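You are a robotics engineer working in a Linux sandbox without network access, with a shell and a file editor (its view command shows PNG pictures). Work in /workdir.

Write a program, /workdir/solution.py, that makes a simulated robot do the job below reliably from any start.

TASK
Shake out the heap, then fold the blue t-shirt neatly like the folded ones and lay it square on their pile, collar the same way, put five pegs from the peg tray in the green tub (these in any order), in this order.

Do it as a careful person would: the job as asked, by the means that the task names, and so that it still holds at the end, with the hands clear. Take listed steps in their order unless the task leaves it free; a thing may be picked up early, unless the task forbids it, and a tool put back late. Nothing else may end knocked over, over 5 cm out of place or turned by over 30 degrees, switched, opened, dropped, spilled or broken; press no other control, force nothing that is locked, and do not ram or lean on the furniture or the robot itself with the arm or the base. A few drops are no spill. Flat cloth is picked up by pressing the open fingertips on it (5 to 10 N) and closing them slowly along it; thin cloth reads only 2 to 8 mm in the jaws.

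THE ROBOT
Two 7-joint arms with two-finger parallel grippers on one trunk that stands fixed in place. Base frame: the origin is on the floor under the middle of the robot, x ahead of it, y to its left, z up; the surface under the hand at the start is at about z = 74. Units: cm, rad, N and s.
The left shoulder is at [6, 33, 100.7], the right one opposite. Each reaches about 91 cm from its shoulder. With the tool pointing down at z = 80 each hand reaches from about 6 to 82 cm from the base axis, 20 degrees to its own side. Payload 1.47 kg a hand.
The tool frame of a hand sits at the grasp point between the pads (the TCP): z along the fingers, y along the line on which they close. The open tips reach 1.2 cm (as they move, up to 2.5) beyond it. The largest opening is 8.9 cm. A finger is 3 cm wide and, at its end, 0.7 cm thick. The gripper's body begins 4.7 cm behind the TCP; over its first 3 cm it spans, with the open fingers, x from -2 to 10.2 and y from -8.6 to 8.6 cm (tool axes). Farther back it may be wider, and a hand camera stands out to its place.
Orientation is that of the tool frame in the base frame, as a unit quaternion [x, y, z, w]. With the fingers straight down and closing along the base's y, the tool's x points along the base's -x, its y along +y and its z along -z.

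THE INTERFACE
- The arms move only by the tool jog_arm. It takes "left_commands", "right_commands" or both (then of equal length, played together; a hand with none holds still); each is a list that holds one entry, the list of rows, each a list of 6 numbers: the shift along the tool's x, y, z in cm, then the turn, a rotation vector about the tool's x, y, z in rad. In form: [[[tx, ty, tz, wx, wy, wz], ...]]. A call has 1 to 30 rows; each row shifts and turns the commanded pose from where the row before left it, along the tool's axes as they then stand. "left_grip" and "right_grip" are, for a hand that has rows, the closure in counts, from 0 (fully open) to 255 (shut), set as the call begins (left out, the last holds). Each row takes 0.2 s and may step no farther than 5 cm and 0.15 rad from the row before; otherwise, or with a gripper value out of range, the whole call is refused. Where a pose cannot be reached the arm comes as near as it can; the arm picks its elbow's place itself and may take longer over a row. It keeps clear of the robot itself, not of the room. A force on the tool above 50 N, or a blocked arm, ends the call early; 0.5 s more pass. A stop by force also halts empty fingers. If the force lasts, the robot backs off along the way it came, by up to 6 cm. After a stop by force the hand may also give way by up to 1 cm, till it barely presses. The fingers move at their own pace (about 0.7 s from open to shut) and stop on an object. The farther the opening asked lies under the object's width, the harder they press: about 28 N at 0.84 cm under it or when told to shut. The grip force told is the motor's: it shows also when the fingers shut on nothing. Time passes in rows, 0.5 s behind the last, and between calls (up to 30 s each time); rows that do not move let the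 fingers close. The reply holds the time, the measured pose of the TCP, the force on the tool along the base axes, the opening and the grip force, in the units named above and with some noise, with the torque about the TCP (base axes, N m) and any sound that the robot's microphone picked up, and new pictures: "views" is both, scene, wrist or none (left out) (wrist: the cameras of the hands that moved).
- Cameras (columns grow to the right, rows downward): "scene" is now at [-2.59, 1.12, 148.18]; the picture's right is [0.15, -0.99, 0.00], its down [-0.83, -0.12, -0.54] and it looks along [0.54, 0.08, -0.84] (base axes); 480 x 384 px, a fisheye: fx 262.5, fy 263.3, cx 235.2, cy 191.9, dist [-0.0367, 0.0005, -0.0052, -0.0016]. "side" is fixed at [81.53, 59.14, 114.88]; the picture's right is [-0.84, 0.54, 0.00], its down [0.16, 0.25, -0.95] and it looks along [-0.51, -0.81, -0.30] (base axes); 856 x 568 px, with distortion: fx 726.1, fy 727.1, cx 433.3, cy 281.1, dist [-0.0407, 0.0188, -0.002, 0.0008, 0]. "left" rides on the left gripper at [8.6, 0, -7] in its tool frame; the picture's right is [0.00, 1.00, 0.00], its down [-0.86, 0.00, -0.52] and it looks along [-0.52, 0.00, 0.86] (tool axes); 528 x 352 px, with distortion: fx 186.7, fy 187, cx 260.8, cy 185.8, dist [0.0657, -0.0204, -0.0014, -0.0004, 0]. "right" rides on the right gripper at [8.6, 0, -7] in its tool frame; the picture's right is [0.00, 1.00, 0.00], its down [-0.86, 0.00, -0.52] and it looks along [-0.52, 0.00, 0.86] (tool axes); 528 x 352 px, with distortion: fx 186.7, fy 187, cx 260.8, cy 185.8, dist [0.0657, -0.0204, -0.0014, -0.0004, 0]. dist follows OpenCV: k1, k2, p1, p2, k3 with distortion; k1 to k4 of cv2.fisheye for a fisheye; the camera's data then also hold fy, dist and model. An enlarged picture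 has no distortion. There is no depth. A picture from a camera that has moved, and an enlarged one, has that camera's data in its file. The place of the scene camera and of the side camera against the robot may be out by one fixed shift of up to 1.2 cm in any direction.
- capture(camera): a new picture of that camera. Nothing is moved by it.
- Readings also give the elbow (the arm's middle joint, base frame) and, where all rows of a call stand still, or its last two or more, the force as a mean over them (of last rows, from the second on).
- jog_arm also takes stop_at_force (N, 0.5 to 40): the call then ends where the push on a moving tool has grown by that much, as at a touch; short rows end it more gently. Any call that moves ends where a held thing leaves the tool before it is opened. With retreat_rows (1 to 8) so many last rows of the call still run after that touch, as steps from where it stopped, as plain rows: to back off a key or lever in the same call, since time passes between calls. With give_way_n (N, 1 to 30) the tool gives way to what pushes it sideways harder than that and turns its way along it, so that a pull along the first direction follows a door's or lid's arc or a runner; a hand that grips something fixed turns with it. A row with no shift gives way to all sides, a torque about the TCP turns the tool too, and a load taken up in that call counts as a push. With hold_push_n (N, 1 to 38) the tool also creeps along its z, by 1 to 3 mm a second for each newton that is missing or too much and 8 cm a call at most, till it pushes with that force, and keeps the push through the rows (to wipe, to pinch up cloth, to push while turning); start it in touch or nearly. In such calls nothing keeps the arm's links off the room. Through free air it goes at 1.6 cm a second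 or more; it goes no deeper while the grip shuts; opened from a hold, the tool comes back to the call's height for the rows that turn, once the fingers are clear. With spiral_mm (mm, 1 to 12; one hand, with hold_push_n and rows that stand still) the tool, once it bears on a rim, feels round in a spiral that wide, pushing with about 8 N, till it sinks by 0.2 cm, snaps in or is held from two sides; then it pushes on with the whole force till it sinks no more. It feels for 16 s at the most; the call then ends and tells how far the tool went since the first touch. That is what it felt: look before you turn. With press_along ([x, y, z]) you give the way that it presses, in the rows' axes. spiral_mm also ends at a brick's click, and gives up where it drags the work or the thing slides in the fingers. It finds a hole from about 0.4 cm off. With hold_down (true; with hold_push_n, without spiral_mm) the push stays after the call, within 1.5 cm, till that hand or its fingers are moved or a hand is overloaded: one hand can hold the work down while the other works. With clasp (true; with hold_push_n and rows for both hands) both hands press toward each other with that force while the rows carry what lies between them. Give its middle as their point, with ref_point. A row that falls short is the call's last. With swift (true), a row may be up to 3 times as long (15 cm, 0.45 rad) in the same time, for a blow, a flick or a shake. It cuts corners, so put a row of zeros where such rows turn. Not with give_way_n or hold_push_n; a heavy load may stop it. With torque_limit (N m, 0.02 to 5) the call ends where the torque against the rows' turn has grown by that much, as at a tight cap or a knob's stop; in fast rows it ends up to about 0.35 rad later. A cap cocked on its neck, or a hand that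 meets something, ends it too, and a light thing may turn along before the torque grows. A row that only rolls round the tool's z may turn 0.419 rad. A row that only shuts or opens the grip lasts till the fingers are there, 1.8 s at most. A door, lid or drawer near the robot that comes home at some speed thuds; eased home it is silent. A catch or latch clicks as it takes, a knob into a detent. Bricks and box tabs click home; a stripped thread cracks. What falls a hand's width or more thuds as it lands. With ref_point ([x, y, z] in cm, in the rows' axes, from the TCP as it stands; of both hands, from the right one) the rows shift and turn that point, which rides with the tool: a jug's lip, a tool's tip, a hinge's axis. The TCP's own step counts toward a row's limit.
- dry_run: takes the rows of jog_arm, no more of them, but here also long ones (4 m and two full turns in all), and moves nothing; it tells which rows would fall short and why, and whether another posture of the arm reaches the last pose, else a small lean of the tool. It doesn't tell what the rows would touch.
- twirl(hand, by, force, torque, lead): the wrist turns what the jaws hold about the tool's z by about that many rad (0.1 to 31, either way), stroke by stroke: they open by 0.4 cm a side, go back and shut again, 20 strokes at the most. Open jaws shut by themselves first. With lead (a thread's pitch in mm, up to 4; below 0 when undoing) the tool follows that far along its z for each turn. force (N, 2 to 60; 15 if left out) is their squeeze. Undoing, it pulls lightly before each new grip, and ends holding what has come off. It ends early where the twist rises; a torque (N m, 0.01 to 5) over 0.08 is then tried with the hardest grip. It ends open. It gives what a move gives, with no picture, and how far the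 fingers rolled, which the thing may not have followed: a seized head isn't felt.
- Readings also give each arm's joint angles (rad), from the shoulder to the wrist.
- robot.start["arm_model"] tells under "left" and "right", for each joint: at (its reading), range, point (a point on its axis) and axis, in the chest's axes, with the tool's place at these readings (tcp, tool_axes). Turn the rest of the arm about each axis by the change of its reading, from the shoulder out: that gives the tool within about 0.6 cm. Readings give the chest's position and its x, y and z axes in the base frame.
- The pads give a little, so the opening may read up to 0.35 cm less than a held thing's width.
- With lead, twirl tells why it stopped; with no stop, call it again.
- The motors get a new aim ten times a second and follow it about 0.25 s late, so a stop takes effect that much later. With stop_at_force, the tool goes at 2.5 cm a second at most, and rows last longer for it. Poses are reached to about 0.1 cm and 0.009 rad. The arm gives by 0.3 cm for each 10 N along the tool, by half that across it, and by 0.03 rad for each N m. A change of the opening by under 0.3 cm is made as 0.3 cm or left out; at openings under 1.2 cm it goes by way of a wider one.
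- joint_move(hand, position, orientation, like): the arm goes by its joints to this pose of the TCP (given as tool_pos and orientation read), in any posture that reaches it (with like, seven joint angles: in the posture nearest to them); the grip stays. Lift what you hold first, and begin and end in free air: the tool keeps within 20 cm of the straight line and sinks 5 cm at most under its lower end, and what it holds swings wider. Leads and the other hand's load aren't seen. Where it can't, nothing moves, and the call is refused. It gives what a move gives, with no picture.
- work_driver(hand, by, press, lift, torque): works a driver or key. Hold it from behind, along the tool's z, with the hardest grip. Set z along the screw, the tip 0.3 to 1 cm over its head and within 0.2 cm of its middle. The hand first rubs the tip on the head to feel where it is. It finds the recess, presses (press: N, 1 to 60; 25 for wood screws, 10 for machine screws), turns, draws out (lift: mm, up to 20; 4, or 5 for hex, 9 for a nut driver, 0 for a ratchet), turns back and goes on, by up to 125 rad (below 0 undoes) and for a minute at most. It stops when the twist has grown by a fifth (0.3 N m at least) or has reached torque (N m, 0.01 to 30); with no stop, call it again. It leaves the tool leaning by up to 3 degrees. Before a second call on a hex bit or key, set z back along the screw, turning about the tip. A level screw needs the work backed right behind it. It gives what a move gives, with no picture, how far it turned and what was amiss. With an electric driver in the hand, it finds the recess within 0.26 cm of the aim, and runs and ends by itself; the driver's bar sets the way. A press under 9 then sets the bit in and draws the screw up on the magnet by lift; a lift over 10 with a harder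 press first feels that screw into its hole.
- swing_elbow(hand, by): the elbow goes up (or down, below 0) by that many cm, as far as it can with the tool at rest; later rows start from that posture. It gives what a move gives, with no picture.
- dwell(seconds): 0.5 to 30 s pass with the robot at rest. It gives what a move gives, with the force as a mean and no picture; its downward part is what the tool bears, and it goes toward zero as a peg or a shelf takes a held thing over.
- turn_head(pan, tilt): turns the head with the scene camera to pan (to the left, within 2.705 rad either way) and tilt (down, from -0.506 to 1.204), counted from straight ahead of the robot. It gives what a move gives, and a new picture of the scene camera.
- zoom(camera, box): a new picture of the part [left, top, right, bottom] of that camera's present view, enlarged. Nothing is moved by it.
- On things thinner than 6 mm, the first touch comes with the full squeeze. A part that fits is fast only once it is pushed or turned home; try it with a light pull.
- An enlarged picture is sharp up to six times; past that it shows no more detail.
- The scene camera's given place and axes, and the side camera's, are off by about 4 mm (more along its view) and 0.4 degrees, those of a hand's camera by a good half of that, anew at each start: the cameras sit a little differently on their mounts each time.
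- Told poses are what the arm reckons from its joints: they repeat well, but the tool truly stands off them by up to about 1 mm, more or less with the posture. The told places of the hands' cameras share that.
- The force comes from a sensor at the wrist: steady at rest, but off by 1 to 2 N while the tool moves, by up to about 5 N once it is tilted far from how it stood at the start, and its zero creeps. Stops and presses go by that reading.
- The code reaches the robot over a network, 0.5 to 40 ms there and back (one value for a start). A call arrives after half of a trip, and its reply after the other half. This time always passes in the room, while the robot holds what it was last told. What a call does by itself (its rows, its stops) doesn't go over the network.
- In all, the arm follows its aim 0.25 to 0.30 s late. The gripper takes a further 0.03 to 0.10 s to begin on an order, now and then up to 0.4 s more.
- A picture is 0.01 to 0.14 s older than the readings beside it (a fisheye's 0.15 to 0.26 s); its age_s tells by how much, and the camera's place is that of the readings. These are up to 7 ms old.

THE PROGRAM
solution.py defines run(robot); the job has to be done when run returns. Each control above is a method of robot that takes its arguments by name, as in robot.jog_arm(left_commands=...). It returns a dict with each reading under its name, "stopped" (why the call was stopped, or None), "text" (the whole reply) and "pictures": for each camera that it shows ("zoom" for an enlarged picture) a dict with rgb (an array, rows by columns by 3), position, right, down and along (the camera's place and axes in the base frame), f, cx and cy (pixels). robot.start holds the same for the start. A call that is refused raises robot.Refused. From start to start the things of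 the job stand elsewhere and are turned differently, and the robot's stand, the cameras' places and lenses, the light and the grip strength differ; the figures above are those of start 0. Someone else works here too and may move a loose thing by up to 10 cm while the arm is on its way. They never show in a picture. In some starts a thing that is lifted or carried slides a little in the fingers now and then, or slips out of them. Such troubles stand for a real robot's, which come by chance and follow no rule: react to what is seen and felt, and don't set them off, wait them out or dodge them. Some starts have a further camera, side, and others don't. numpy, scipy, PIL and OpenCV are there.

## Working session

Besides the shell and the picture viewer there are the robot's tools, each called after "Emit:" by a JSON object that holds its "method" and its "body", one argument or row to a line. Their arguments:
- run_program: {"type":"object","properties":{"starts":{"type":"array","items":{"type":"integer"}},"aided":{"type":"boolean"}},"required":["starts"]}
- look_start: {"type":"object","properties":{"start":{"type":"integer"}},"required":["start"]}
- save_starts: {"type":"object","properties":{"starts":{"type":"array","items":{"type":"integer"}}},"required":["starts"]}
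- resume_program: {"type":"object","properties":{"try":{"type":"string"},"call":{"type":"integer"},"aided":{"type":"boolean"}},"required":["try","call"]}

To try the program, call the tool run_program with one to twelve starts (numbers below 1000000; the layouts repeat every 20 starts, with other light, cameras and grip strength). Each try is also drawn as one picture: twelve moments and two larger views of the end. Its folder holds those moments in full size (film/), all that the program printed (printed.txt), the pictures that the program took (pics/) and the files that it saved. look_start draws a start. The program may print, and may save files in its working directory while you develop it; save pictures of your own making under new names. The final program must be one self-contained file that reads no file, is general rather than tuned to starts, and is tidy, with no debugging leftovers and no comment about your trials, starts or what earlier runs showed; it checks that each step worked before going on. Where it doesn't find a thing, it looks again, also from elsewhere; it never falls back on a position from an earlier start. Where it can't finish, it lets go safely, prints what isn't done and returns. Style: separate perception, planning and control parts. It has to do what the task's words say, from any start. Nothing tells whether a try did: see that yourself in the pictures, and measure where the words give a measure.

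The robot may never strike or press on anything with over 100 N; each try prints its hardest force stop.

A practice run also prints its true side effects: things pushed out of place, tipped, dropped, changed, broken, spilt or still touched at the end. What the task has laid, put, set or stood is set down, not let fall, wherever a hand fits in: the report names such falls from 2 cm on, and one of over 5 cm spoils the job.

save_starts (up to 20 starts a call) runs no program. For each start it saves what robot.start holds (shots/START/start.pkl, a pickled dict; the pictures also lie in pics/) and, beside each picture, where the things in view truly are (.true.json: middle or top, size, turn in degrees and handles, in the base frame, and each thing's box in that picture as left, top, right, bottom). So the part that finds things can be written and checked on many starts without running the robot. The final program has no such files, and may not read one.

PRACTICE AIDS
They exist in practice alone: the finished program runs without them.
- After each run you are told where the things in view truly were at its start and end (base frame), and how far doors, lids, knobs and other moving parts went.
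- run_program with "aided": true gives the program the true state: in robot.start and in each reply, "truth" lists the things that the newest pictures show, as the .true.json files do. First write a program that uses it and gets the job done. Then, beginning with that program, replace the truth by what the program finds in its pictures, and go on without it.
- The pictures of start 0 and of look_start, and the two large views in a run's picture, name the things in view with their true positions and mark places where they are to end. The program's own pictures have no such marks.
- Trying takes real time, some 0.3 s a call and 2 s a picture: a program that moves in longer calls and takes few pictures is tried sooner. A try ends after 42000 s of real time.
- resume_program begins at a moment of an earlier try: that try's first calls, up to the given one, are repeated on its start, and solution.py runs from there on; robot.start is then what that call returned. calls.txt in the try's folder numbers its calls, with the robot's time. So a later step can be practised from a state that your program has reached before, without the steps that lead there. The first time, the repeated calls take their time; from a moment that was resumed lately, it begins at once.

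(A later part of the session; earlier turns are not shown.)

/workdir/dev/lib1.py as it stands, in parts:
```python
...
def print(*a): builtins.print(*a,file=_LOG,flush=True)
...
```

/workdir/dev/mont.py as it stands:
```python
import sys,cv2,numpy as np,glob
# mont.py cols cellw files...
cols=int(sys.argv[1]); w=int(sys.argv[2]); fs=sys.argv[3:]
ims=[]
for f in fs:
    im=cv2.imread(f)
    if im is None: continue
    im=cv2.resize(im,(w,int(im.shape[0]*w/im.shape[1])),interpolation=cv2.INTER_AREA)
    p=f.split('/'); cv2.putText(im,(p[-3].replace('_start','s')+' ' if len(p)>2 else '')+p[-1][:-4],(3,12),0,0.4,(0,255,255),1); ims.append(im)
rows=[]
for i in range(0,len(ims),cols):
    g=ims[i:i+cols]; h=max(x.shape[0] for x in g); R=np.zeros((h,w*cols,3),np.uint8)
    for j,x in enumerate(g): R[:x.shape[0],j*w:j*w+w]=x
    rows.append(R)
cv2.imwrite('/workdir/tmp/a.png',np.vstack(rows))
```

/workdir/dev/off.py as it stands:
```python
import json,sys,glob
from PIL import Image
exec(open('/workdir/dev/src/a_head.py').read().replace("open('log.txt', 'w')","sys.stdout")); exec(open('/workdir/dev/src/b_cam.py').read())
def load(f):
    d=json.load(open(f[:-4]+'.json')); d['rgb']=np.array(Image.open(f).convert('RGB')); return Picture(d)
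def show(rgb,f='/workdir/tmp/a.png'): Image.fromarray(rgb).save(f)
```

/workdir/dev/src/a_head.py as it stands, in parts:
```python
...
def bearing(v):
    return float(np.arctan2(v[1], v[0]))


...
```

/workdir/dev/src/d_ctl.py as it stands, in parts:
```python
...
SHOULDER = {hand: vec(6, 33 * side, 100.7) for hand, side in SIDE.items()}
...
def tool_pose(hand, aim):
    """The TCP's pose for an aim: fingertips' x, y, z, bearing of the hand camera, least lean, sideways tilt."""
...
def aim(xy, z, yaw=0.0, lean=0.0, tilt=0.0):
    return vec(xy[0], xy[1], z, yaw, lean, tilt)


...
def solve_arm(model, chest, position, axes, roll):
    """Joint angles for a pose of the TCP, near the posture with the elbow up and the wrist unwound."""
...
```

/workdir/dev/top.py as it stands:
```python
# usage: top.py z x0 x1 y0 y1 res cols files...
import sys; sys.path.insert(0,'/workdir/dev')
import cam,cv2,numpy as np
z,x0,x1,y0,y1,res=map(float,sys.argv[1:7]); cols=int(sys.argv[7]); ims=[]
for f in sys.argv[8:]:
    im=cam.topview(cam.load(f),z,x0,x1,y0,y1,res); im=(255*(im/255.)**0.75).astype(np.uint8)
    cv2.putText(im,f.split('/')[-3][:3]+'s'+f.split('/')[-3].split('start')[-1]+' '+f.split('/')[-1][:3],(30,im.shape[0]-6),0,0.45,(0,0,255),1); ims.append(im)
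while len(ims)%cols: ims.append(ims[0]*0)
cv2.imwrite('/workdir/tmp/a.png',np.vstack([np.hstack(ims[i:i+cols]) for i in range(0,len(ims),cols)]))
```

```bash
cd /workdir; cat runs/005_start13/printed.txt | cut -c1-330 | head -50; python3 dev/mont.py 6 300 runs/005_start{0,5,13,17}/pics/{006_zoom,017_scene,020_zoom,033_scene,036_zoom,044_scene}.png; python3 - <<'E'
import json,glob,numpy as np
for s in range(20):
    T={}
    for f in glob.glob(f'/workdir/shots/{s}/pics/*.true.json'):
        for t in json.load(open(f))['things']:
            T.setdefault(t['name'],t)
    g=lambda n:(np.round(T[n]['centre'][:2]).tolist(),T[n].get('yaw')) if n in T else None
    print(s,'pile',g('folded t-shirt'),'heap',g('blue t-shirt'),'pegtray',g('peg tray'),'tub',g('green tub'),[n for n in T if n not in('folded t-shirt','blue t-shirt','peg tray','green tub','peg','tub','linen tray')])
E
```

```text
left [-0.1 -0.4 -0.1  2.1 -0.   1.4 -0.2] 0.00020203898148598507 [-0.11, -0.368, -0.112, 2.082, -0.037, 1.424, -0.208] [0.3, 33.01, 129.88]
[2 5.9s 4] park L [ 42.  42. 108.] 8.88 [ 0.2  0.2 -0.1] R [ 39.5 -50.4 111.1] 8.88 [0.  0.1 0. ]
      hem [[45.2, 8.8, 74.5], [55.7, 11.5, 74.2]] slv [[46.7, -3.0, 75.1], [47.7, 15.7, 74.1]] neck [65.6, 6.5, 74.5] open 0.12 top 88.4
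right [ 0.  -0.4  0.1  2.1  0.   1.4  0.1] 0.018135112183168593 [0.038, -0.393, 0.082, 2.101, 0.026, 1.429, 0.11] [-0.43, -32.81, 129.79]
[3 9.3s 7] park L [ 42.  42. 108.] 8.88 [ 0.3  0.4 -0.1] R [ 42. -28. 108.] 8.88 [ 0.  -0.1 -0.1]
      hem [[45.2, 8.8, 74.5], [55.7, 11.5, 74.2]] slv [[46.7, -3.0, 75.1], [47.7, 15.7, 74.1]] neck [65.6, 6.5, 74.5] open 0.12 top 88.4
tip [46.8 -4.6 74.8] [-0.5 -0.8 -0. ] 0.9961254394097683
[7 15.3s 19] low L [48.2 -2.6 76.6] 8.88 [ 0.1  0.2 -0.2] R [ 42. -28. 108.] 8.88 [0.1 0.  0.2]
      hem [[45.2, 8.8, 74.5], [55.7, 11.5, 74.2]] slv [[46.7, -3.0, 75.1], [47.7, 15.7, 74.1]] neck [65.6, 6.5, 74.5] open 0.12 top 88.2
[8 16.7s 36] pressed L [48.2 -2.6 75.5] 8.88 [0.3 0.1 0.3] R [ 42. -28. 108.] 8.88 [-0.1  0.   0. ]
      hem [[45.2, 8.8, 74.5], [55.7, 11.5, 74.2]] slv [[46.7, -3.3, 75.2], [47.7, 15.7, 74.1]] neck [65.6, 6.5, 74.5] open 0.12 top 87.9
[9 23.3s 135] shut L [48.2 -2.6 76.5] 0.61 [0.1 0.  5.7] R [ 42. -28. 108.] 8.88 [0.  0.1 0. ]
      hem [[45.2, 8.8, 74.5], [55.7, 11.5, 74.2]] slv [[47.6, -3.3, 75.7], [47.7, 15.7, 74.1]] neck [65.6, 6.5, 74.5] open 0.11 top 88.1
[10 29.6s 253] lifted L [ 46.    1.9 171.7] 0.48 [-0.2  0.1 -1.5] R [ 42. -28. 108.] 8.88 [-0.1  0.   0.1]
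      hem [[54.8, 3.9, 104.7], [45.5, -1.9, 125.5]] slv [[46.9, 1.4, 171.3], [45.4, -0.2, 113.5]] neck [41.9, 7.8, 148.1] open 0.07 top 175.8
[0.403, 0.056, 0.278, 0.906, -0.047, 0.244, 0.03] [11.59, 29.11, 129.7]
[12 32.5s 303] shaken L [ 45.9   2.  171.7] 0.48 [-0.2  0.2 -1. ] R [ 42. -28. 108.] 8.88 [-0.1  0.2  0.1]
      hem [[55.4, 0.8, 103.8], [44.4, -0.5, 125.4]] slv [[46.8, 1.4, 171.4], [45.3, 0.9, 113.1]] neck [43.8, 8.3, 147.4] open 0.07 top 175.8
low [ 45.9  -2.9 109.3] 62.37644652779224
[13 32.5s 305] hang L [ 45.9   2.  171.7] 0.48 [-0.2  0.2 -1. ] R [ 42. -28. 108.] 8.88 [-0.1  0.2  0.1]
      hem [[55.6, 1.0, 103.7], [44.5, -0.4, 125.3]] slv [[46.8, 1.4, 171.4], [45.6, 0.9, 112.9]] neck [43.8, 8.6, 147.4] open 0.07 top 175.8
[16 37.0s 368] laid L [ 45.9  23.5 113.2] 0.48 [ 0.   0.  -0.2] R [ 42. -28. 108.] 8.88 [-0.1 -0.1 -0.1]
      hem [[56.0, 3.6, 74.2], [48.9, 3.2, 75.0]] slv [[45.5, 23.7, 112.2], [44.7, -0.4, 74.1]] neck [46.5, 25.0, 82.7] open 0.16 top 115.1
tip [44.7 -9.2 74.8] [44.7 -6.9 74.8]
[18 40.3s 417] low L [ 45.9  23.5 113.2] 0.48 [ 0.1  0.  -0.8] R [44.6 -8.5 76.5] 8.88 [-0.3  0.   0.5]
      hem [[56.0, 3.6, 74.2], [48.9, 3.2, 75.0]] slv [[45.5, 23.7, 112.2], [44.7, -0.4, 74.1]] neck [46.7, 25.0, 82.6] open 0.16 top 115.1
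[19 41.7s 438] pressed L [ 45.9  23.5 113.2] 0.48 [ 0.2  0.1 -0.9] R [44.8 -8.4 75.8] 8.93 [-0.7  0.1  4. ]
      hem [[56.0, 3.6, 74.2], [48.9, 3.2, 74.9]] slv [[45.5, 23.7, 112.2], [44.7, -0.4, 74.1]] neck [46.7, 25.0, 82.6] open 0.16 top 115.1
[20 45.1s 501] shut L [ 46.   23.4 113.2] 0.48 [ 0.3  0.2 -0.9] R [45.  -8.5 77. ] 0.51 [ 0.9 -0.5  7. ]
      hem [[55.9, 1.8, 74.4], [48.3, 0.2, 74.9]] slv [[45.5, 23.7, 112.2], [44.4, -4.3, 74.1]] neck [46.5, 22.1, 82.5] open 0.16 top 115.1
[21 48.4s 566] both L [ 46.   31.7 135. ] 0.48 [ 0.2  0.2 -1.4] R [ 46.1  -7.9 134.6] 0.48 [-0.6 -0.7 -0.3]
      hem [[47.3, -5.1, 94.0], [50.0, 29.6, 85.3]] slv [[46.4, 31.9, 134.0], [50.0, -9.0, 128.5]] neck [50.8, 18.0, 111.8] open 0.14 top 137.7
[22 49.8s 595] released L [ 46.   31.7 135.1] 8.83 [ 0.2  0.2 -0.6] R [ 46.1  -7.9 134.6] 0.48 [-1.1 -0.9 -0.7]
      hem [[56.7, -12.8, 94.5], [49.5, -20.2, 74.2]] slv [[45.5, -12.3, 74.3], [49.3, -10.1, 129.0]] neck [51.5, -6.9, 99.6] open 0.08 top 136.6
   SHORT right 7.447274669300168 [ 46.   17.7 172. ] [ 45.9  12.1 167.2] [0.74, 0.468, 0.311, 0.401, -0.353, 0.422, 0.141]
   SHORT left 2.180710893263936 [ 42.  42. 108.] [ 42.   42.5 110.1] [-0.127, -0.405, -0.11, 2.065, -0.031, 1.419, -0.227]
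[23 53.4s 669] lifted L [ 42.   42.5 110.1] 8.83 [ 0.4  0.1 -0.4] R [ 45.9  12.1 167.2] 0.45 [-2.3 -1.3 -0.3]
      hem [[56.3, 11.2, 129.7], [56.2, 12.6, 105.8]] slv [[46.8, 7.2, 108.2], [50.7, 11.5, 164.2]] neck [50.4, 17.1, 134.7] open 0.08 top 170.6
[0.74, 0.468, 0.311, 0.401, -0.353, 0.422, 0.141] [18.0, -19.9, 124.62]
[25 59.9s 781] shaken L [ 42.   42.6 110.1] 8.83 [ 0.1  0.3 -0.2] R [ 45.9  12.  167.1] 0.45 [-2.1 -1.5  0.1]
      hem [[57.3, 13.6, 129.8], [56.7, 16.3, 105.9]] slv [[47.8, 10.5, 107.8], [50.8, 11.7, 164.2]] neck [49.9, 18.7, 134.8] open 0.08 top 170.5
low [ 45.9  12.8 105.5] 61.5990335608093
[26 59.9s 782] hang L [ 42.   42.6 110.1] 8.83 [ 0.1  0.3 -0.2] R [ 45.9  12.  167.1] 0.45 [-2.1 -1.5  0.1]
      hem [[57.3, 13.8, 129.8], [56.7, 16.2, 105.9]] slv [[47.9, 10.5, 107.7], [50.8, 11.8, 164.1]] neck [50.2, 18.8, 134.8] open 0.08 top 170.5
[29 64.3s 850] laid L [ 42.   42.6 110.1] 8.83 [ 0.4  0.3 -0.4] R [ 45.8  -4.3 112.6] 0.45 [-0.5  0.  -0.5]
      hem [[51.3, -4.0, 74.3], [55.7, 20.5, 74.1]] slv [[45.3, 13.1, 74.7], [47.2, -6.9, 105.3]] neck [51.4, 3.1, 77.3] open 0.18 top 113.6
tip [53.7 29.9 74.8] [53.4 27.4 74.8]
[31 67.5s 899] low L [53.4 29.  76.7] 8.83 [ 0.1  0.4 -0.2] R [ 45.8  -4.3 112.7] 0.45 [-0.1  0.1 -0.5]
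      hem [[51.3, -4.0, 74.3], [55.7, 20.5, 74.1]] slv [[45.3, 13.1, 74.7], [47.1, -6.8, 105.3]] neck [51.4, 3.2, 77.4] open 0.18 top 113.6
[32 68.8s 922] pressed L [53.5 28.9 75.8] 8.93 [-0.3 -0.6  4.4] R [ 45.8  -4.3 112.7] 0.45 [-0.4  0.  -0.6]
0 pile None heap ([56.0, 10.0], None) pegtray ([41.0, -33.0], -89.0) tub ([56.0, -31.0], -90.0) []
1 pile None heap ([55.0, 20.0], None) pegtray ([35.0, -36.0], -97.0) tub ([56.0, -23.0], -76.0) []
2 pile None heap ([55.0, 20.0], None) pegtray ([37.0, -28.0], -85.0) tub ([54.0, -27.0], -91.0) []
3 pile None heap ([55.0, 5.0], None) pegtray ([39.0, -39.0], 103.0) tub ([61.0, -34.0], -84.0) []
4 pile None heap ([56.0, 15.0], None) pegtray ([40.0, -27.0], -88.0) tub ([58.0, -28.0], -84.0) []
5 pile None heap ([50.0, 15.0], None) pegtray ([34.0, -37.0], 89.0) tub ([52.0, -33.0], -92.0) []
6 pile None heap ([51.0, 5.0], None) pegtray ([34.0, -31.0], 78.0) tub ([53.0, -38.0], -86.0) []
7 pile None heap ([51.0, 5.0], None) pegtray ([32.0, -38.0], -86.0) tub ([50.0, -34.0], -105.0) ['laundry basket']
8 pile None heap ([56.0, 10.0], None) pegtray ([40.0, -33.0], -91.0) tub ([59.0, -32.0], -83.0) []
9 pile None heap ([56.0, 15.0], None) pegtray ([38.0, -28.0], -78.0) tub ([57.0, -29.0], -89.0) []
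10 pile None heap ([50.0, 15.0], None) pegtray ([34.0, -32.0], -92.0) tub ([52.0, -31.0], -91.0) []
11 pile None heap ([55.0, 5.0], None) pegtray ([37.0, -51.0], 84.0) tub ([55.0, -39.0], -87.0) []
12 pile None heap ([55.0, 20.0], None) pegtray ([39.0, -28.0], -96.0) tub ([57.0, -24.0], -91.0) []
13 pile None heap ([55.0, 10.0], None) pegtray ([39.0, -30.0], 75.0) tub ([58.0, -33.0], -94.0) []
14 pile None heap ([56.0, 15.0], None) pegtray ([36.0, -21.0], -93.0) tub ([54.0, -26.0], -70.0) []
15 pile None heap ([55.0, 20.0], None) pegtray ([37.0, -34.0], 80.0) tub ([56.0, -23.0], -104.0) []
16 pile None heap ([50.0, 10.0], None) pegtray ([33.0, -31.0], 68.0) tub ([53.0, -31.0], -84.0) []
17 pile None heap ([51.0, 15.0], None) pegtray ([34.0, -27.0], -84.0) tub ([54.0, -23.0], -84.0) []
18 pile None heap ([50.0, 15.0], None) pegtray ([33.0, -38.0], 110.0) tub ([53.0, -33.0], -97.0) []
19 pile None heap ([50.0, 15.0], None) pegtray ([32.0, -32.0], -87.0) tub ([49.0, -32.0], -94.0) [][ WARN:0@0.023] global loadsave.cpp:275 findDecoder imread_('runs/005_start0/pics/017_scene.png'): can't open/read file: check file path/integrity
[ WARN:0@0.204] global loadsave.cpp:275 findDecoder imread_('runs/005_start17/pics/017_scene.png'): can't open/read file: check file path/integrity
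[ WARN:0@0.204] global loadsave.cpp:275 findDecoder imread_('runs/005_start17/pics/020_zoom.png'): can't open/read file: check file path/integrity
[ WARN:0@0.204] global loadsave.cpp:275 findDecoder imread_('runs/005_start17/pics/033_scene.png'): can't open/read file: check file path/integrity
[ WARN:0@0.204] global loadsave.cpp:275 findDecoder imread_('runs/005_start17/pics/036_zoom.png'): can't open/read file: check file path/integrity
[ WARN:0@0.204] global loadsave.cpp:275 findDecoder imread_('runs/005_start17/pics/044_scene.png'): can't open/read file: check file path/integrity
```

View /workdir/tmp/a.png

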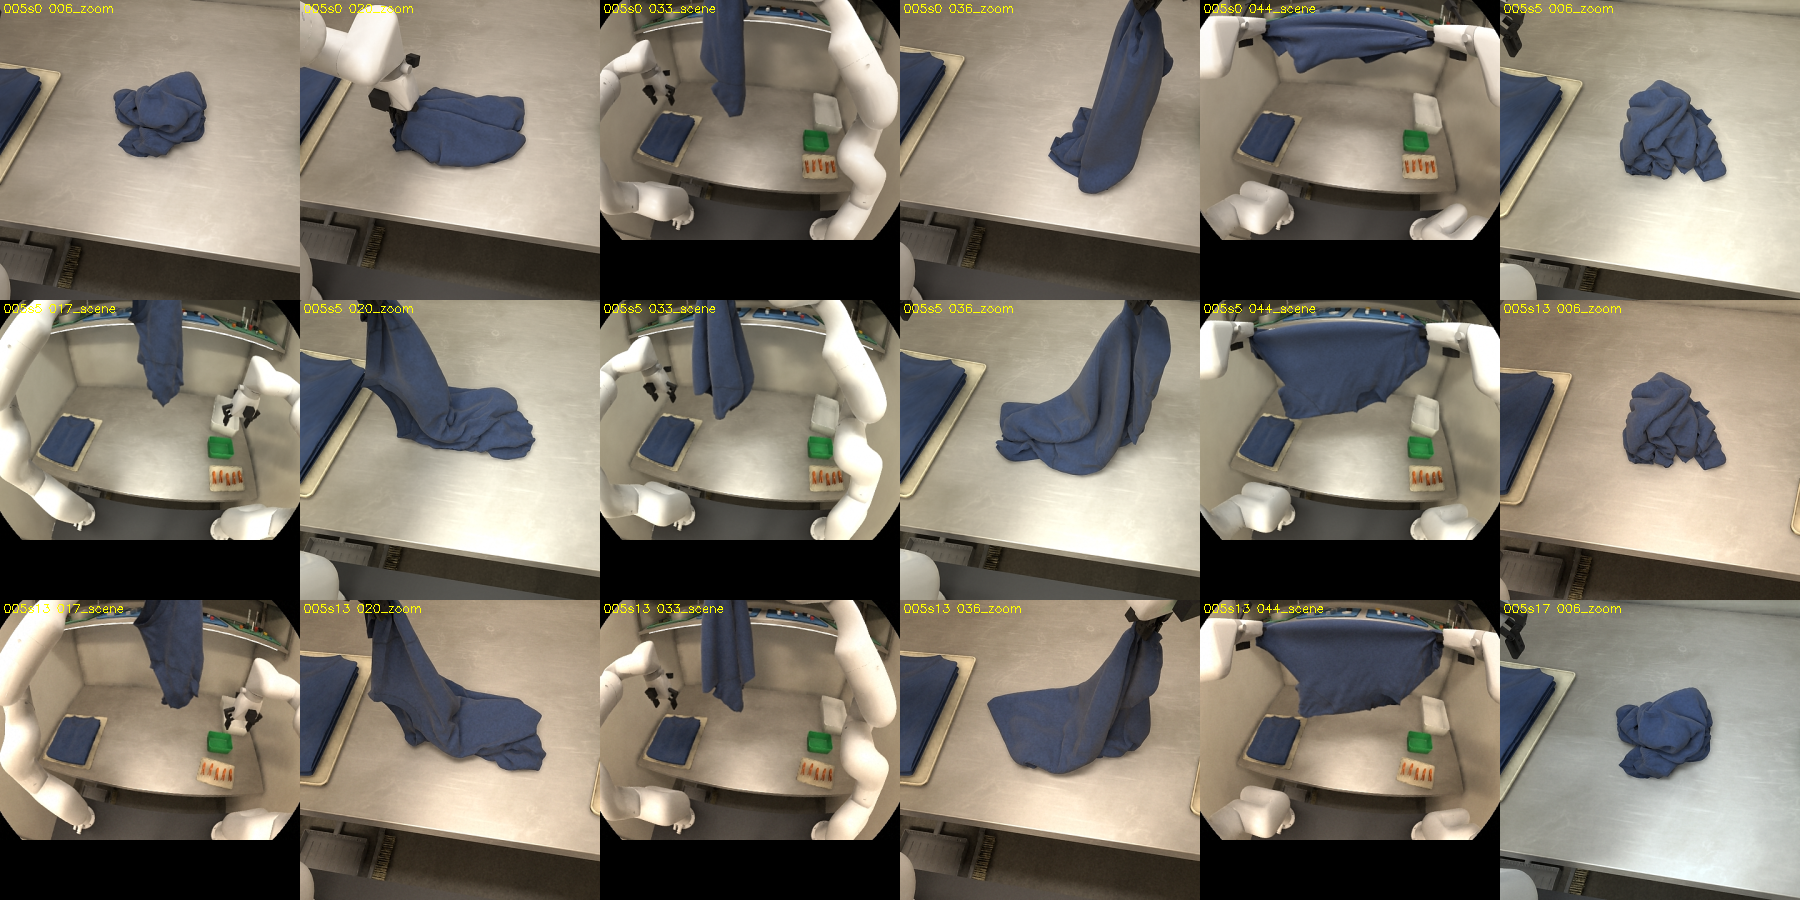

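```bash
cd /workdir; ls runs/006_start13/pics | tr '\n' ' '; echo; ls runs/013_start13/pics | tr '\n' ' '; echo; ls runs/027_start13/pics | tr '\n' ' '; cat runs/027_start13/log.txt | cut -c1-220 | tail -40; python3 dev/top.py 74.5 10 105 -45 65 5 3 runs/006_start13/pics/050_zoom.png runs/006_start13/pics/066_zoom.png runs/006_start13/pics/070_zoom.png runs/013_start13/pics/092_zoom.png runs/021_start13/pics/102_zoom.png runs/021_start13/pics/121_zoom.png
```

```text
046_left.json 046_left.png 046_right.json 046_right.png 046_scene.json 046_scene.png 047_scene.json 047_scene.png 048_zoom.json 048_zoom.png 050_zoom.json 050_zoom.png 054_left.json 054_left.png 054_scene.json 054_scene.png 057_left.json 057_left.png 063_zoom.json 063_zoom.png 064_side.json 064_side.png 066_zoom.json 066_zoom.png 070_zoom.json 070_zoom.png 
074_zoom.json 074_zoom.png 077_scene.json 077_scene.png 088_zoom.json 088_zoom.png 090_scene.json 090_scene.png 092_zoom.json 092_zoom.png 102_zoom.json 102_zoom.png 103_zoom.json 103_zoom.png 
120_scene.json 120_scene.png 121_zoom.json 121_zoom.png 135_zoom.json 135_zoom.png 138_zoom.json 138_zoom.png 146_zoom.json 146_zoom.png 154_zoom.json 154_zoom.png 162_zoom.json 162_zoom.png 170_zoom.json 170_zoom.png 178_zoom.json 178_zoom.png 188_scene.json 188_scene.png 189_zoom.json 189_zoom.png 197_scene.json 197_scene.png 198_side.json 198_side.png [28 222.2s 382] pressed L [ 31.8 -23.9  74.9] 4.51 [-0.8  1.7  5.9] R [ 52.5 -20.8  75.6] 4.4 [0.2 2.5 6.7] j1j3 [0.6 0.6] [0.1 0.1]
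      hem [[33.5, -20.5, 79.3], [31.7, 14.7, 76.3]] slv [[34.8, 36.0, 76.0], [32.4, -23.1, 75.1]] neck [24.6, 0.9, 71.0] open 0.46 top 79.3
[29 226.0s 474] shut L [ 31.4 -24.   75.3] 0.35 [-3.3  0.   6.1] R [ 52.3 -20.9  74.7] 0.4 [-0.6  0.9  7.3] j1j3 [0.6 0.6] [0.1 0.1]
      hem [[32.1, -20.9, 78.7], [31.0, 13.3, 76.3]] slv [[34.5, 34.9, 75.2], [32.2, -23.8, 75.0]] neck [24.4, -0.3, 70.2] open 0.45 top 79.0
[30 232.4s 608] folded L [30.3 -3.6 77.3] 0.32 [ 0.1 -0.2  0.4] R [51.1 -4.1 76.7] 0.4 [-0.5 -0.1  0.9] j1j3 [-0.8  1.4] [0.4 0.2]
      hem [[31.6, -2.7, 75.5], [30.9, 13.4, 76.3]] slv [[34.5, 34.9, 75.2], [31.7, -4.8, 76.8]] neck [24.9, -0.3, 70.1] open 0.35 top 80.8
profile [(7.0, 14.6), (9.0, 14.5), (11.0, 14.5), (13.0, 14.5), (15.0, 14.5), (17.0, 14.5), (19.0, 14.4), (21.0, 14.4), (23.0, 14.3), (25.0, 14.2), (27.0, 13.9), (29.0, 13.4), (20.0, 14.0)]
err {'left': np.float64(0.4206551060314849), 'right': np.float64(-0.05268413926394005)}
[37 242.9s 719] side right L [ 42.  48. 102.] 2.32 [ 0.1  0.3 -0.1] R [ 42. -32. 102.] 2.4 [-0.3  0.1  0. ] j1j3 [-0.1 -0.2] [0. 0.]
      hem [[31.7, -2.0, 75.6], [30.9, 13.5, 76.3]] slv [[34.4, 35.0, 75.2], [32.0, -4.1, 77.5]] neck [25.3, 0.2, 69.8] open 0.35 top 80.4
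[21.1  0.9] [1.  0.1] 31.41 [(2, 15.7, 13.4), (4, 19.8, 14.3), (6, 22.6, 14.3), (8, 25.4, 14.3), (12, 30.6, 14.4), (16, 33.8, 14.6), (20, 31.7, 14.6), (25, 27.6, 14.6), (30, 20.0, 13.9), (34, 0.0, 0.0)]
far 27.21 25.97 near 11.16 27.5 54.37
tilt {'right': (np.float64(-0.22), [0.8, -0.59, 0.07]), 'left': (np.float64(-0.07), [0.08, -0.99, 0.07])}
[42 249.9s 770] pressed L [45.9 29.  74. ] 4.35 [0.  1.1 4.9] R [29.8 29.4 74.9] 4.45 [-2.  -1.7  6.6] j1j3 [0. 0.] [0.8 0.5]
      hem [[31.7, -2.0, 75.6], [30.9, 13.6, 76.3]] slv [[34.4, 35.0, 75.2], [32.0, -4.1, 77.5]] neck [25.2, 0.2, 69.8] open 0.35 top 80.4
[43 253.1s 845] shut L [46.  28.9 74.1] 0.35 [ 0.1 -1.3  7.3] R [30.1 29.3 75. ] 0.24 [ 0.4 -1.5  7.1] j1j3 [0. 0.] [0.8 0.5]
      hem [[31.6, -1.1, 75.6], [30.6, 14.9, 76.3]] slv [[34.6, 35.3, 75.1], [31.9, -3.3, 77.6]] neck [24.9, 1.1, 69.9] open 0.34 top 80.4
[44 258.3s 942] folded L [47.9  9.2 77.1] 0.35 [-1.  -0.1  0. ] R [31.6  5.3 77.6] 0.24 [0.5 0.  0.6] j1j3 [0.3 0.2] [-0.7  1.4]
      hem [[31.6, -1.2, 75.6], [30.4, 12.4, 76.0]] slv [[37.9, 8.0, 78.9], [31.9, -3.3, 77.5]] neck [24.3, 1.0, 70.0] open 0.24 top 80.4
profile [(7.0, 14.0), (9.0, 14.1), (11.0, 14.2), (13.0, 14.2), (15.0, 14.3), (17.0, 14.3), (19.0, 14.2), (21.0, 13.8), (23.0, 13.6), (25.0, 13.6), (27.0, 13.8), (29.0, 14.0), (20.0, 14.0)]
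err {'right': np.float64(0.10919760453996323), 'left': np.float64(-0.12767845063101863)}
[51 269.7s 1052] side left L [ 42.  48. 102.] 2.37 [ 0.2  0.1 -0.4] R [ 42. -32. 102.] 2.32 [ 0.  -0.1 -0.3] j1j3 [-0.1 -0.2] [0. 0.]
      hem [[31.7, -1.4, 75.7], [30.4, 12.4, 76.1]] slv [[38.6, 8.1, 78.1], [31.7, -3.6, 77.6]] neck [24.3, 1.0, 70.1] open 0.24 top 80.4
[21.1  0.9] [1.  0.1] 31.41 [(2, 13.6, 12.7), (4, 13.9, 13.6), (6, 14.1, 13.6), (8, 14.2, 13.5), (12, 14.3, 13.6), (16, 14.4, 13.8), (20, 14.3, 13.8), (25, 13.8, 13.6), (30, 14.3, 12.8), (34, 0.0, 0.0)]
[56 276.9s 1062] rim L [51.1 37.7 74.6] 0.48 [-0.1  2.2  0.5] R [ 42. -32. 102.] 2.32 [-0.4  0.4 -0.1] j1j3 [-0. -0.] [0. 0.]
      hem [[31.7, -1.4, 75.7], [30.4, 12.4, 76.1]] slv [[38.6, 8.1, 78.1], [31.7, -3.6, 77.6]] neck [24.3, 1.0, 70.1] open 0.24 top 80.4
[57 279.2s 1067] slid L [44.7 26.3 74.6] 0.48 [2.7 4.5 1.1] R [ 42. -32. 102.] 2.32 [-0.4  0.3 -0.1] j1j3 [0.2 0.1] [0. 0.]
      hem [[31.7, -1.4, 75.7], [30.4, 12.4, 76.1]] slv [[38.6, 8.1, 78.1], [31.7, -3.6, 77.6]] neck [24.3, 1.0, 70.1] open 0.24 top 80.4
{'left': 12.019282471665253, 'right': -10.095468641167049} {'left': np.float64(30.888007021617543), 'right': np.float64(30.229786278807186)}
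tilt {'left': (np.float64(0.07), [0.99, 0.08, -0.07]), 'right': (np.float64(-0.07), [-0.99, -0.08, 0.07])}
[66 295.7s 1124] pressed L [49.4 15.4 74.2] 6.53 [0.  0.  2.2] R [50.6 -6.7 74.2] 6.53 [-0.1  0.2  2.8] j1j3 [ 0.7 -0.5] [0.3 0.3]
      hem [[31.7, -1.4, 75.7], [30.5, 12.4, 76.1]] slv [[38.8, 8.1, 77.9], [31.8, -3.6, 77.6]] neck [24.2, 1.0, 70.1] open 0.24 top 80.4
[67 298.7s 1226] shut L [49.5 15.3 74.7] 0.8 [ 1.  -0.5  7.3] R [50.7 -6.6 74.8] 0.83 [-1.   0.9  7.4] j1j3 [ 0.7 -0.5] [0.3 0.3]
      hem [[34.0, -1.3, 75.7], [32.8, 12.5, 76.1]] slv [[41.0, 8.4, 77.9], [34.3, -3.5, 77.6]] neck [24.8, 1.0, 72.3] open 0.23 top 80.4
[68 302.7s 1320] hang L [ 36.6  14.2 112.2] 0.72 [ 0.  -0.5 -0.9] R [ 38.4  -7.9 112.8] 0.83 [-0.1  1.  -0.8] j1j3 [ 1.  -0.5] [0.3 0.3]
      hem [[35.5, 0.2, 83.3], [30.5, 12.8, 80.7]] slv [[30.4, 9.8, 96.2], [34.1, -3.0, 95.4]] neck [37.2, 0.4, 85.2] open 0.08 top 116.6
   SHORT [('left', array([ 63.2,  55.7, 112.5,   1.6,   0. ,   0. ]), array([ 40.6,  20.8, 112.3]), [0.693, 0.201, -0.452, 1.288, -3.053, -1.655, -1.237]), ('right', array([ 63.9,  33.6, 112.5,  -1.5,   0. ,   0. ]), arr
   SHORT [('left', array([ 63.2,  55.7, 112.5,   1.6,   0. ,   0. ]), array([ 42. ,  23.4, 112.6]), [0.628, 0.206, -0.476, 1.271, -3.044, -1.651, -1.325]), ('right', array([ 63.9,  33.6, 112.5,  -1.5,   0. ,   0. ]), arr
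   SHORT [('left', array([ 63.2,  55.7, 112.5,   1.6,   0. ,   0. ]), array([ 42.8,  25. , 112.8]), [0.489, 0.213, -0.361, 1.243, -3.065, -1.655, -1.353]), ('right', array([ 63.9,  33.6, 112.5,  -1.5,   0. ,   0. ]), arr
   SHORT [('left', array([ 63.2,  55.7, 112.5,   1.6,   0. ,   0. ]), array([ 43.6,  26.6, 113. ]), [0.449, 0.218, -0.377, 1.227, -3.053, -1.649, -1.407]), ('right', array([ 63.9,  33.6, 112.5,  -1.5,   0. ,   0. ]), arr
```

View /workdir/tmp/a.png

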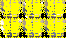

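```bash
cd /workdir; python3 dev/top.py 74.5 10 105 -45 65 0.2 3 runs/006_start13/pics/050_zoom.png runs/006_start13/pics/066_zoom.png runs/006_start13/pics/070_zoom.png runs/013_start13/pics/092_zoom.png runs/021_start13/pics/102_zoom.png runs/027_start13/pics/{138,146,162,178}_zoom.png
```

```text
(no output)
```

View /workdir/tmp/a.png

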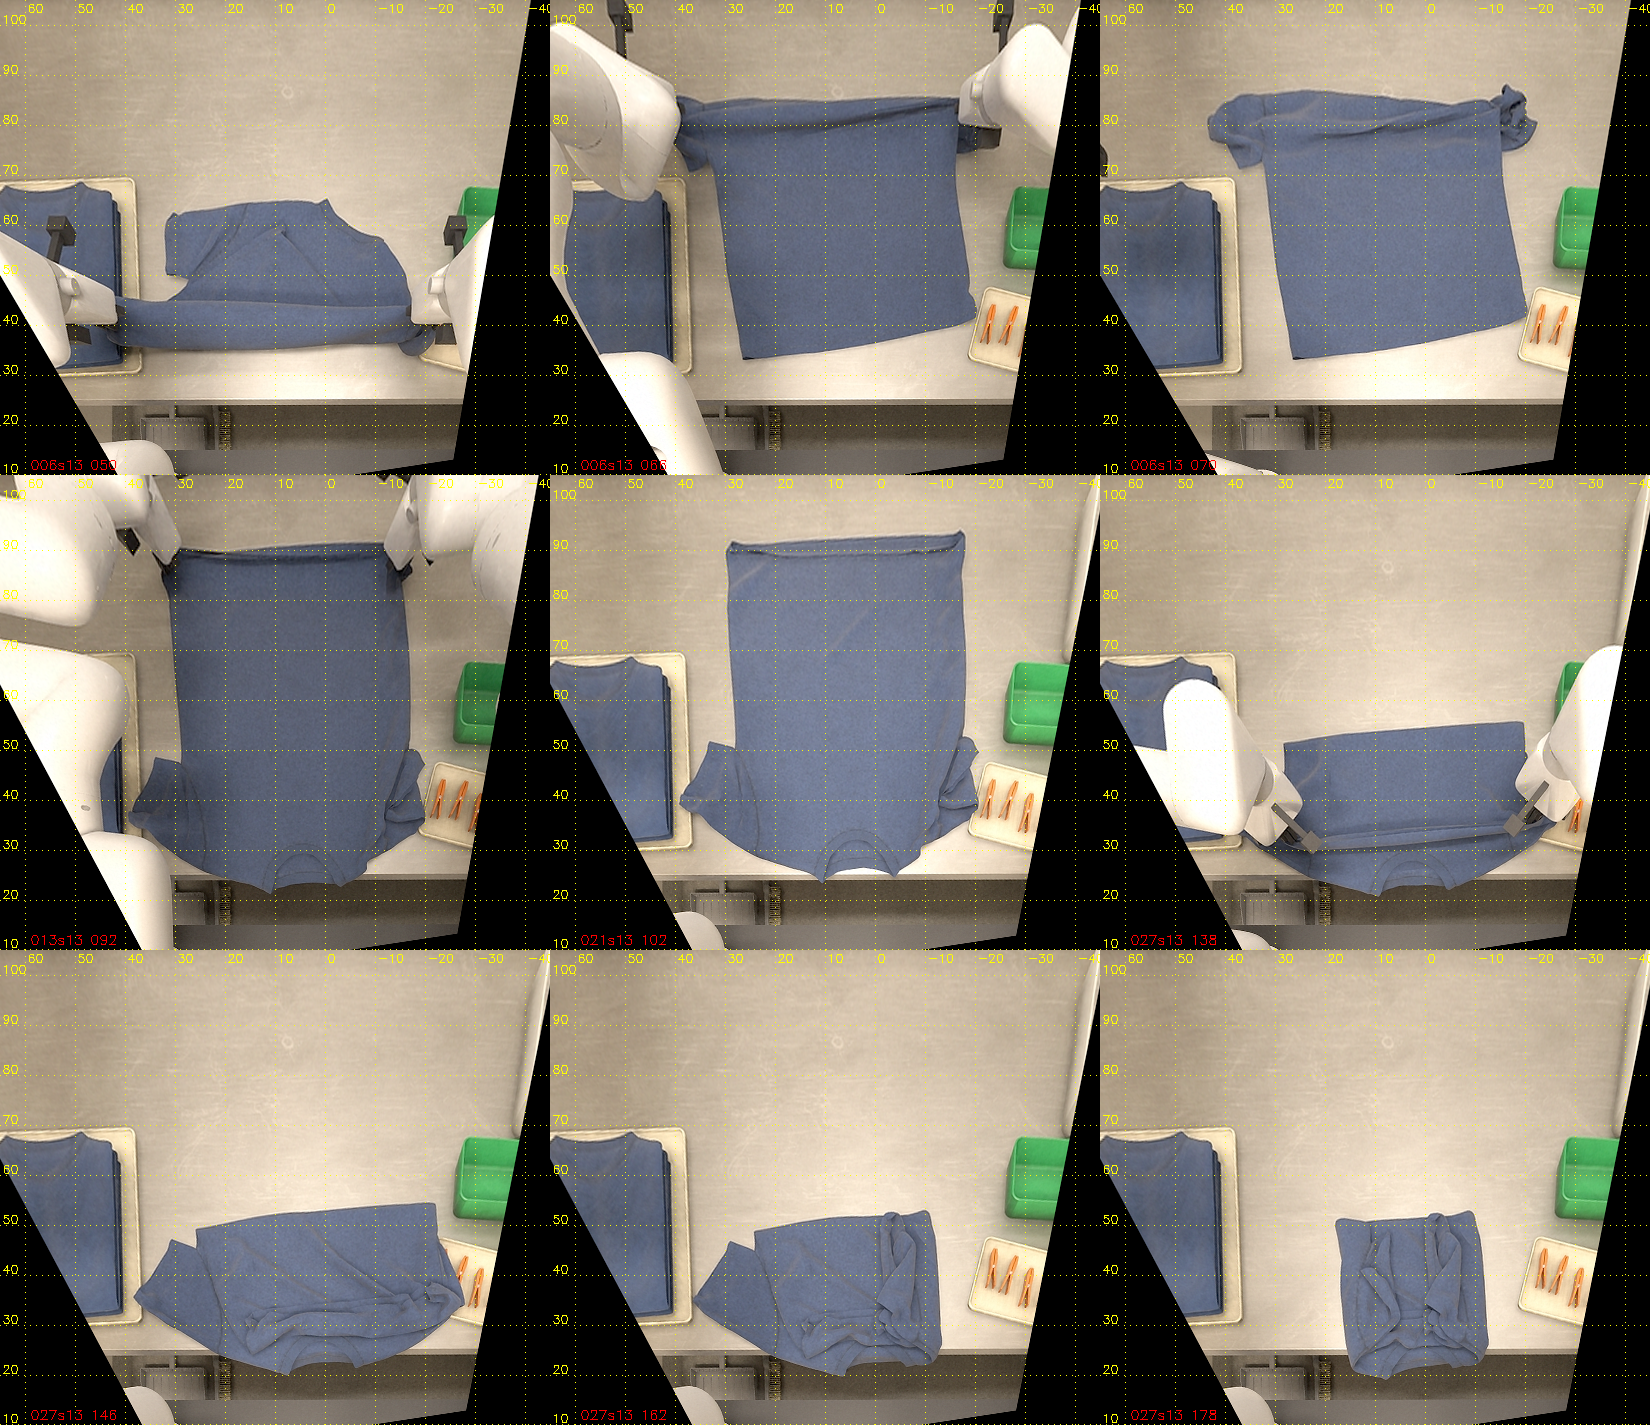

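```bash
cd /workdir; python3 dev/mont.py 4 480 runs/010_start{1,14,18}/pics/{005_scene,007_left,017_right,018_right}.png; python3 - <<'E'
import pickle,sys
exec(open('/workdir/dev/off.py').read()); exec(open('/workdir/dev/src/d_ctl.py').read())
st=pickle.load(open('/workdir/shots/0/start.pkl','rb'))
for h,t in [('left',aim((49,15),90,1.66)),('left',aim((49,15),90,-1.66)),('right',aim((49,-7),90,-1.5)),('left',aim((35,27),90,-2.3)),('right',aim((35,-20),90,2.3)),('left',aim((42,42),108,0))]:
    p,R=tool_pose(h,t); b=bearing(t[:2]-SHOULDER[h][:2])
    print(h,t[3],round(b,2),solve_arm(st['arm_model'][h],st['chest position'],p,R,-t[3]).round(2).tolist(),solve_arm(st['arm_model'][h],st['chest position'],p,R,t[3]-b).round(2).tolist())
import glob,json
print({t['name'] for f in glob.glob('/workdir/shots/*/pics/*.true.json') for t in json.load(open(f))['things']})
print([ (t['name'],t.get('centre'),t.get('size'),t.get('yaw')) for t in json.load(open('/workdir/runs/010_start1/t0.json'))])
E
grep -n "released" -A2 runs/022_start13/log.txt | cut -c1-600
```

```text
left 1.66 -0.4 [0.16, 0.04, 0.24, 2.13, -0.01, 0.98, -3.05] [0.19, 0.04, 0.21, 2.13, -0.01, 0.98, 2.06]
left -1.66 -0.4 [0.08, 0.03, 0.32, 2.13, -0.01, 0.97, 3.05] [0.19, 0.04, 0.21, 2.13, -0.01, 0.98, -1.26]
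right -1.5 0.54 [0.21, 0.16, 0.35, 1.98, -0.06, 1.01, 2.09] [-0.64, 1.2, 1.76, 1.89, -1.16, 1.62, -3.05]
left -2.3 -0.2 [-1.49, -1.82, 0.94, 2.53, 1.17, 2.13, 3.05] [0.11, -0.57, 0.09, 2.68, 0.06, 1.03, -2.14]
right 2.3 0.42 [0.16, -0.49, 0.24, 2.62, 0.13, 1.01, -1.99] [-1.57, -2.02, 0.79, 2.45, 1.32, 2.45, 3.05]
left 0.0 0.24 [-0.09, -0.36, -0.13, 2.0, -0.04, 1.5, -0.2] [-0.11, -0.36, -0.11, 2.0, -0.04, 1.5, -0.21]
{'blue t-shirt', 'peg', 'laundry basket', 'tub', 'peg tray', 'green tub'}
[('blue t-shirt', [54.7, 19.7, 78.4], None, None), ('peg', [35.5, -28.1, 75.3], [1.7, 7.2, 1.6], -92.0), ('tub', None, [13.4, 10.4], -76.0), ('peg', [34.3, -44.0, 75.3], [1.7, 7.2, 1.6], -95.0), ('peg', [36.1, -36.2, 75.3], [1.7, 7.2, 1.6], -94.0), ('peg', [34.0, -40.0, 75.3], [1.7, 7.2, 1.6], -102.0), ('peg', [35.8, -32.1, 75.3], [1.7, 7.2, 1.6], -101.0), ('peg tray', [35.3, -36.1, 74.6], [21.0, 15.0, 1.2], -97.0), ('green tub', [55.8, -22.6, 77.0], [15.0, 12.0, 6.0], -76.0), ('folded t-shirt', [60.9, 62.4, 77.4], [28.6, 37.2, 2.0], -88.0), ('folded t-shirt', [62.1, 62.8, 75.4], [28.6, 37.2, 2.0], -89.0), ('linen tray', [61.3, 62.5, 74.6], [34.0, 39.0, 1.2], -89.0)]
19:[31 329.4s 1272] released L [ 30.   -0.1 100. ] 3.52 [0.5 0.3 0.1] R [ 42.  -32.  101.9] 3.52 [-0.4  0.2  0.2] j1j3 [0.3 0.6] [0. 0.]
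20-      hem [[49.1, 30.4, 79.6], [45.9, 63.2, 74.9]] slv [[51.1, 54.5, 78.5], [51.3, 37.2, 78.5]] neck [62.9, 41.9, 78.1] open 0.37 top 82.3
21-{'name': 'blue t-shirt', 'centre': [41.2, 43.2, 79.4], 'corners': [[24.7, 29.1, 81.0], [60.9, 29.4, 79.6], [62.0, 55.5, 78.5], [25.9, 58.7, 79.0]], 'top_z': 82.3, 'own_corners': [[49.1, 30.4, 79.6], [45.9, 63.2, 74.9], [51.1, 54.5, 78.5], [51.3, 37.2, 78.5]], 'lies_open': 0.37, 'neck': [62.9, 41.9, 78.1]}
```

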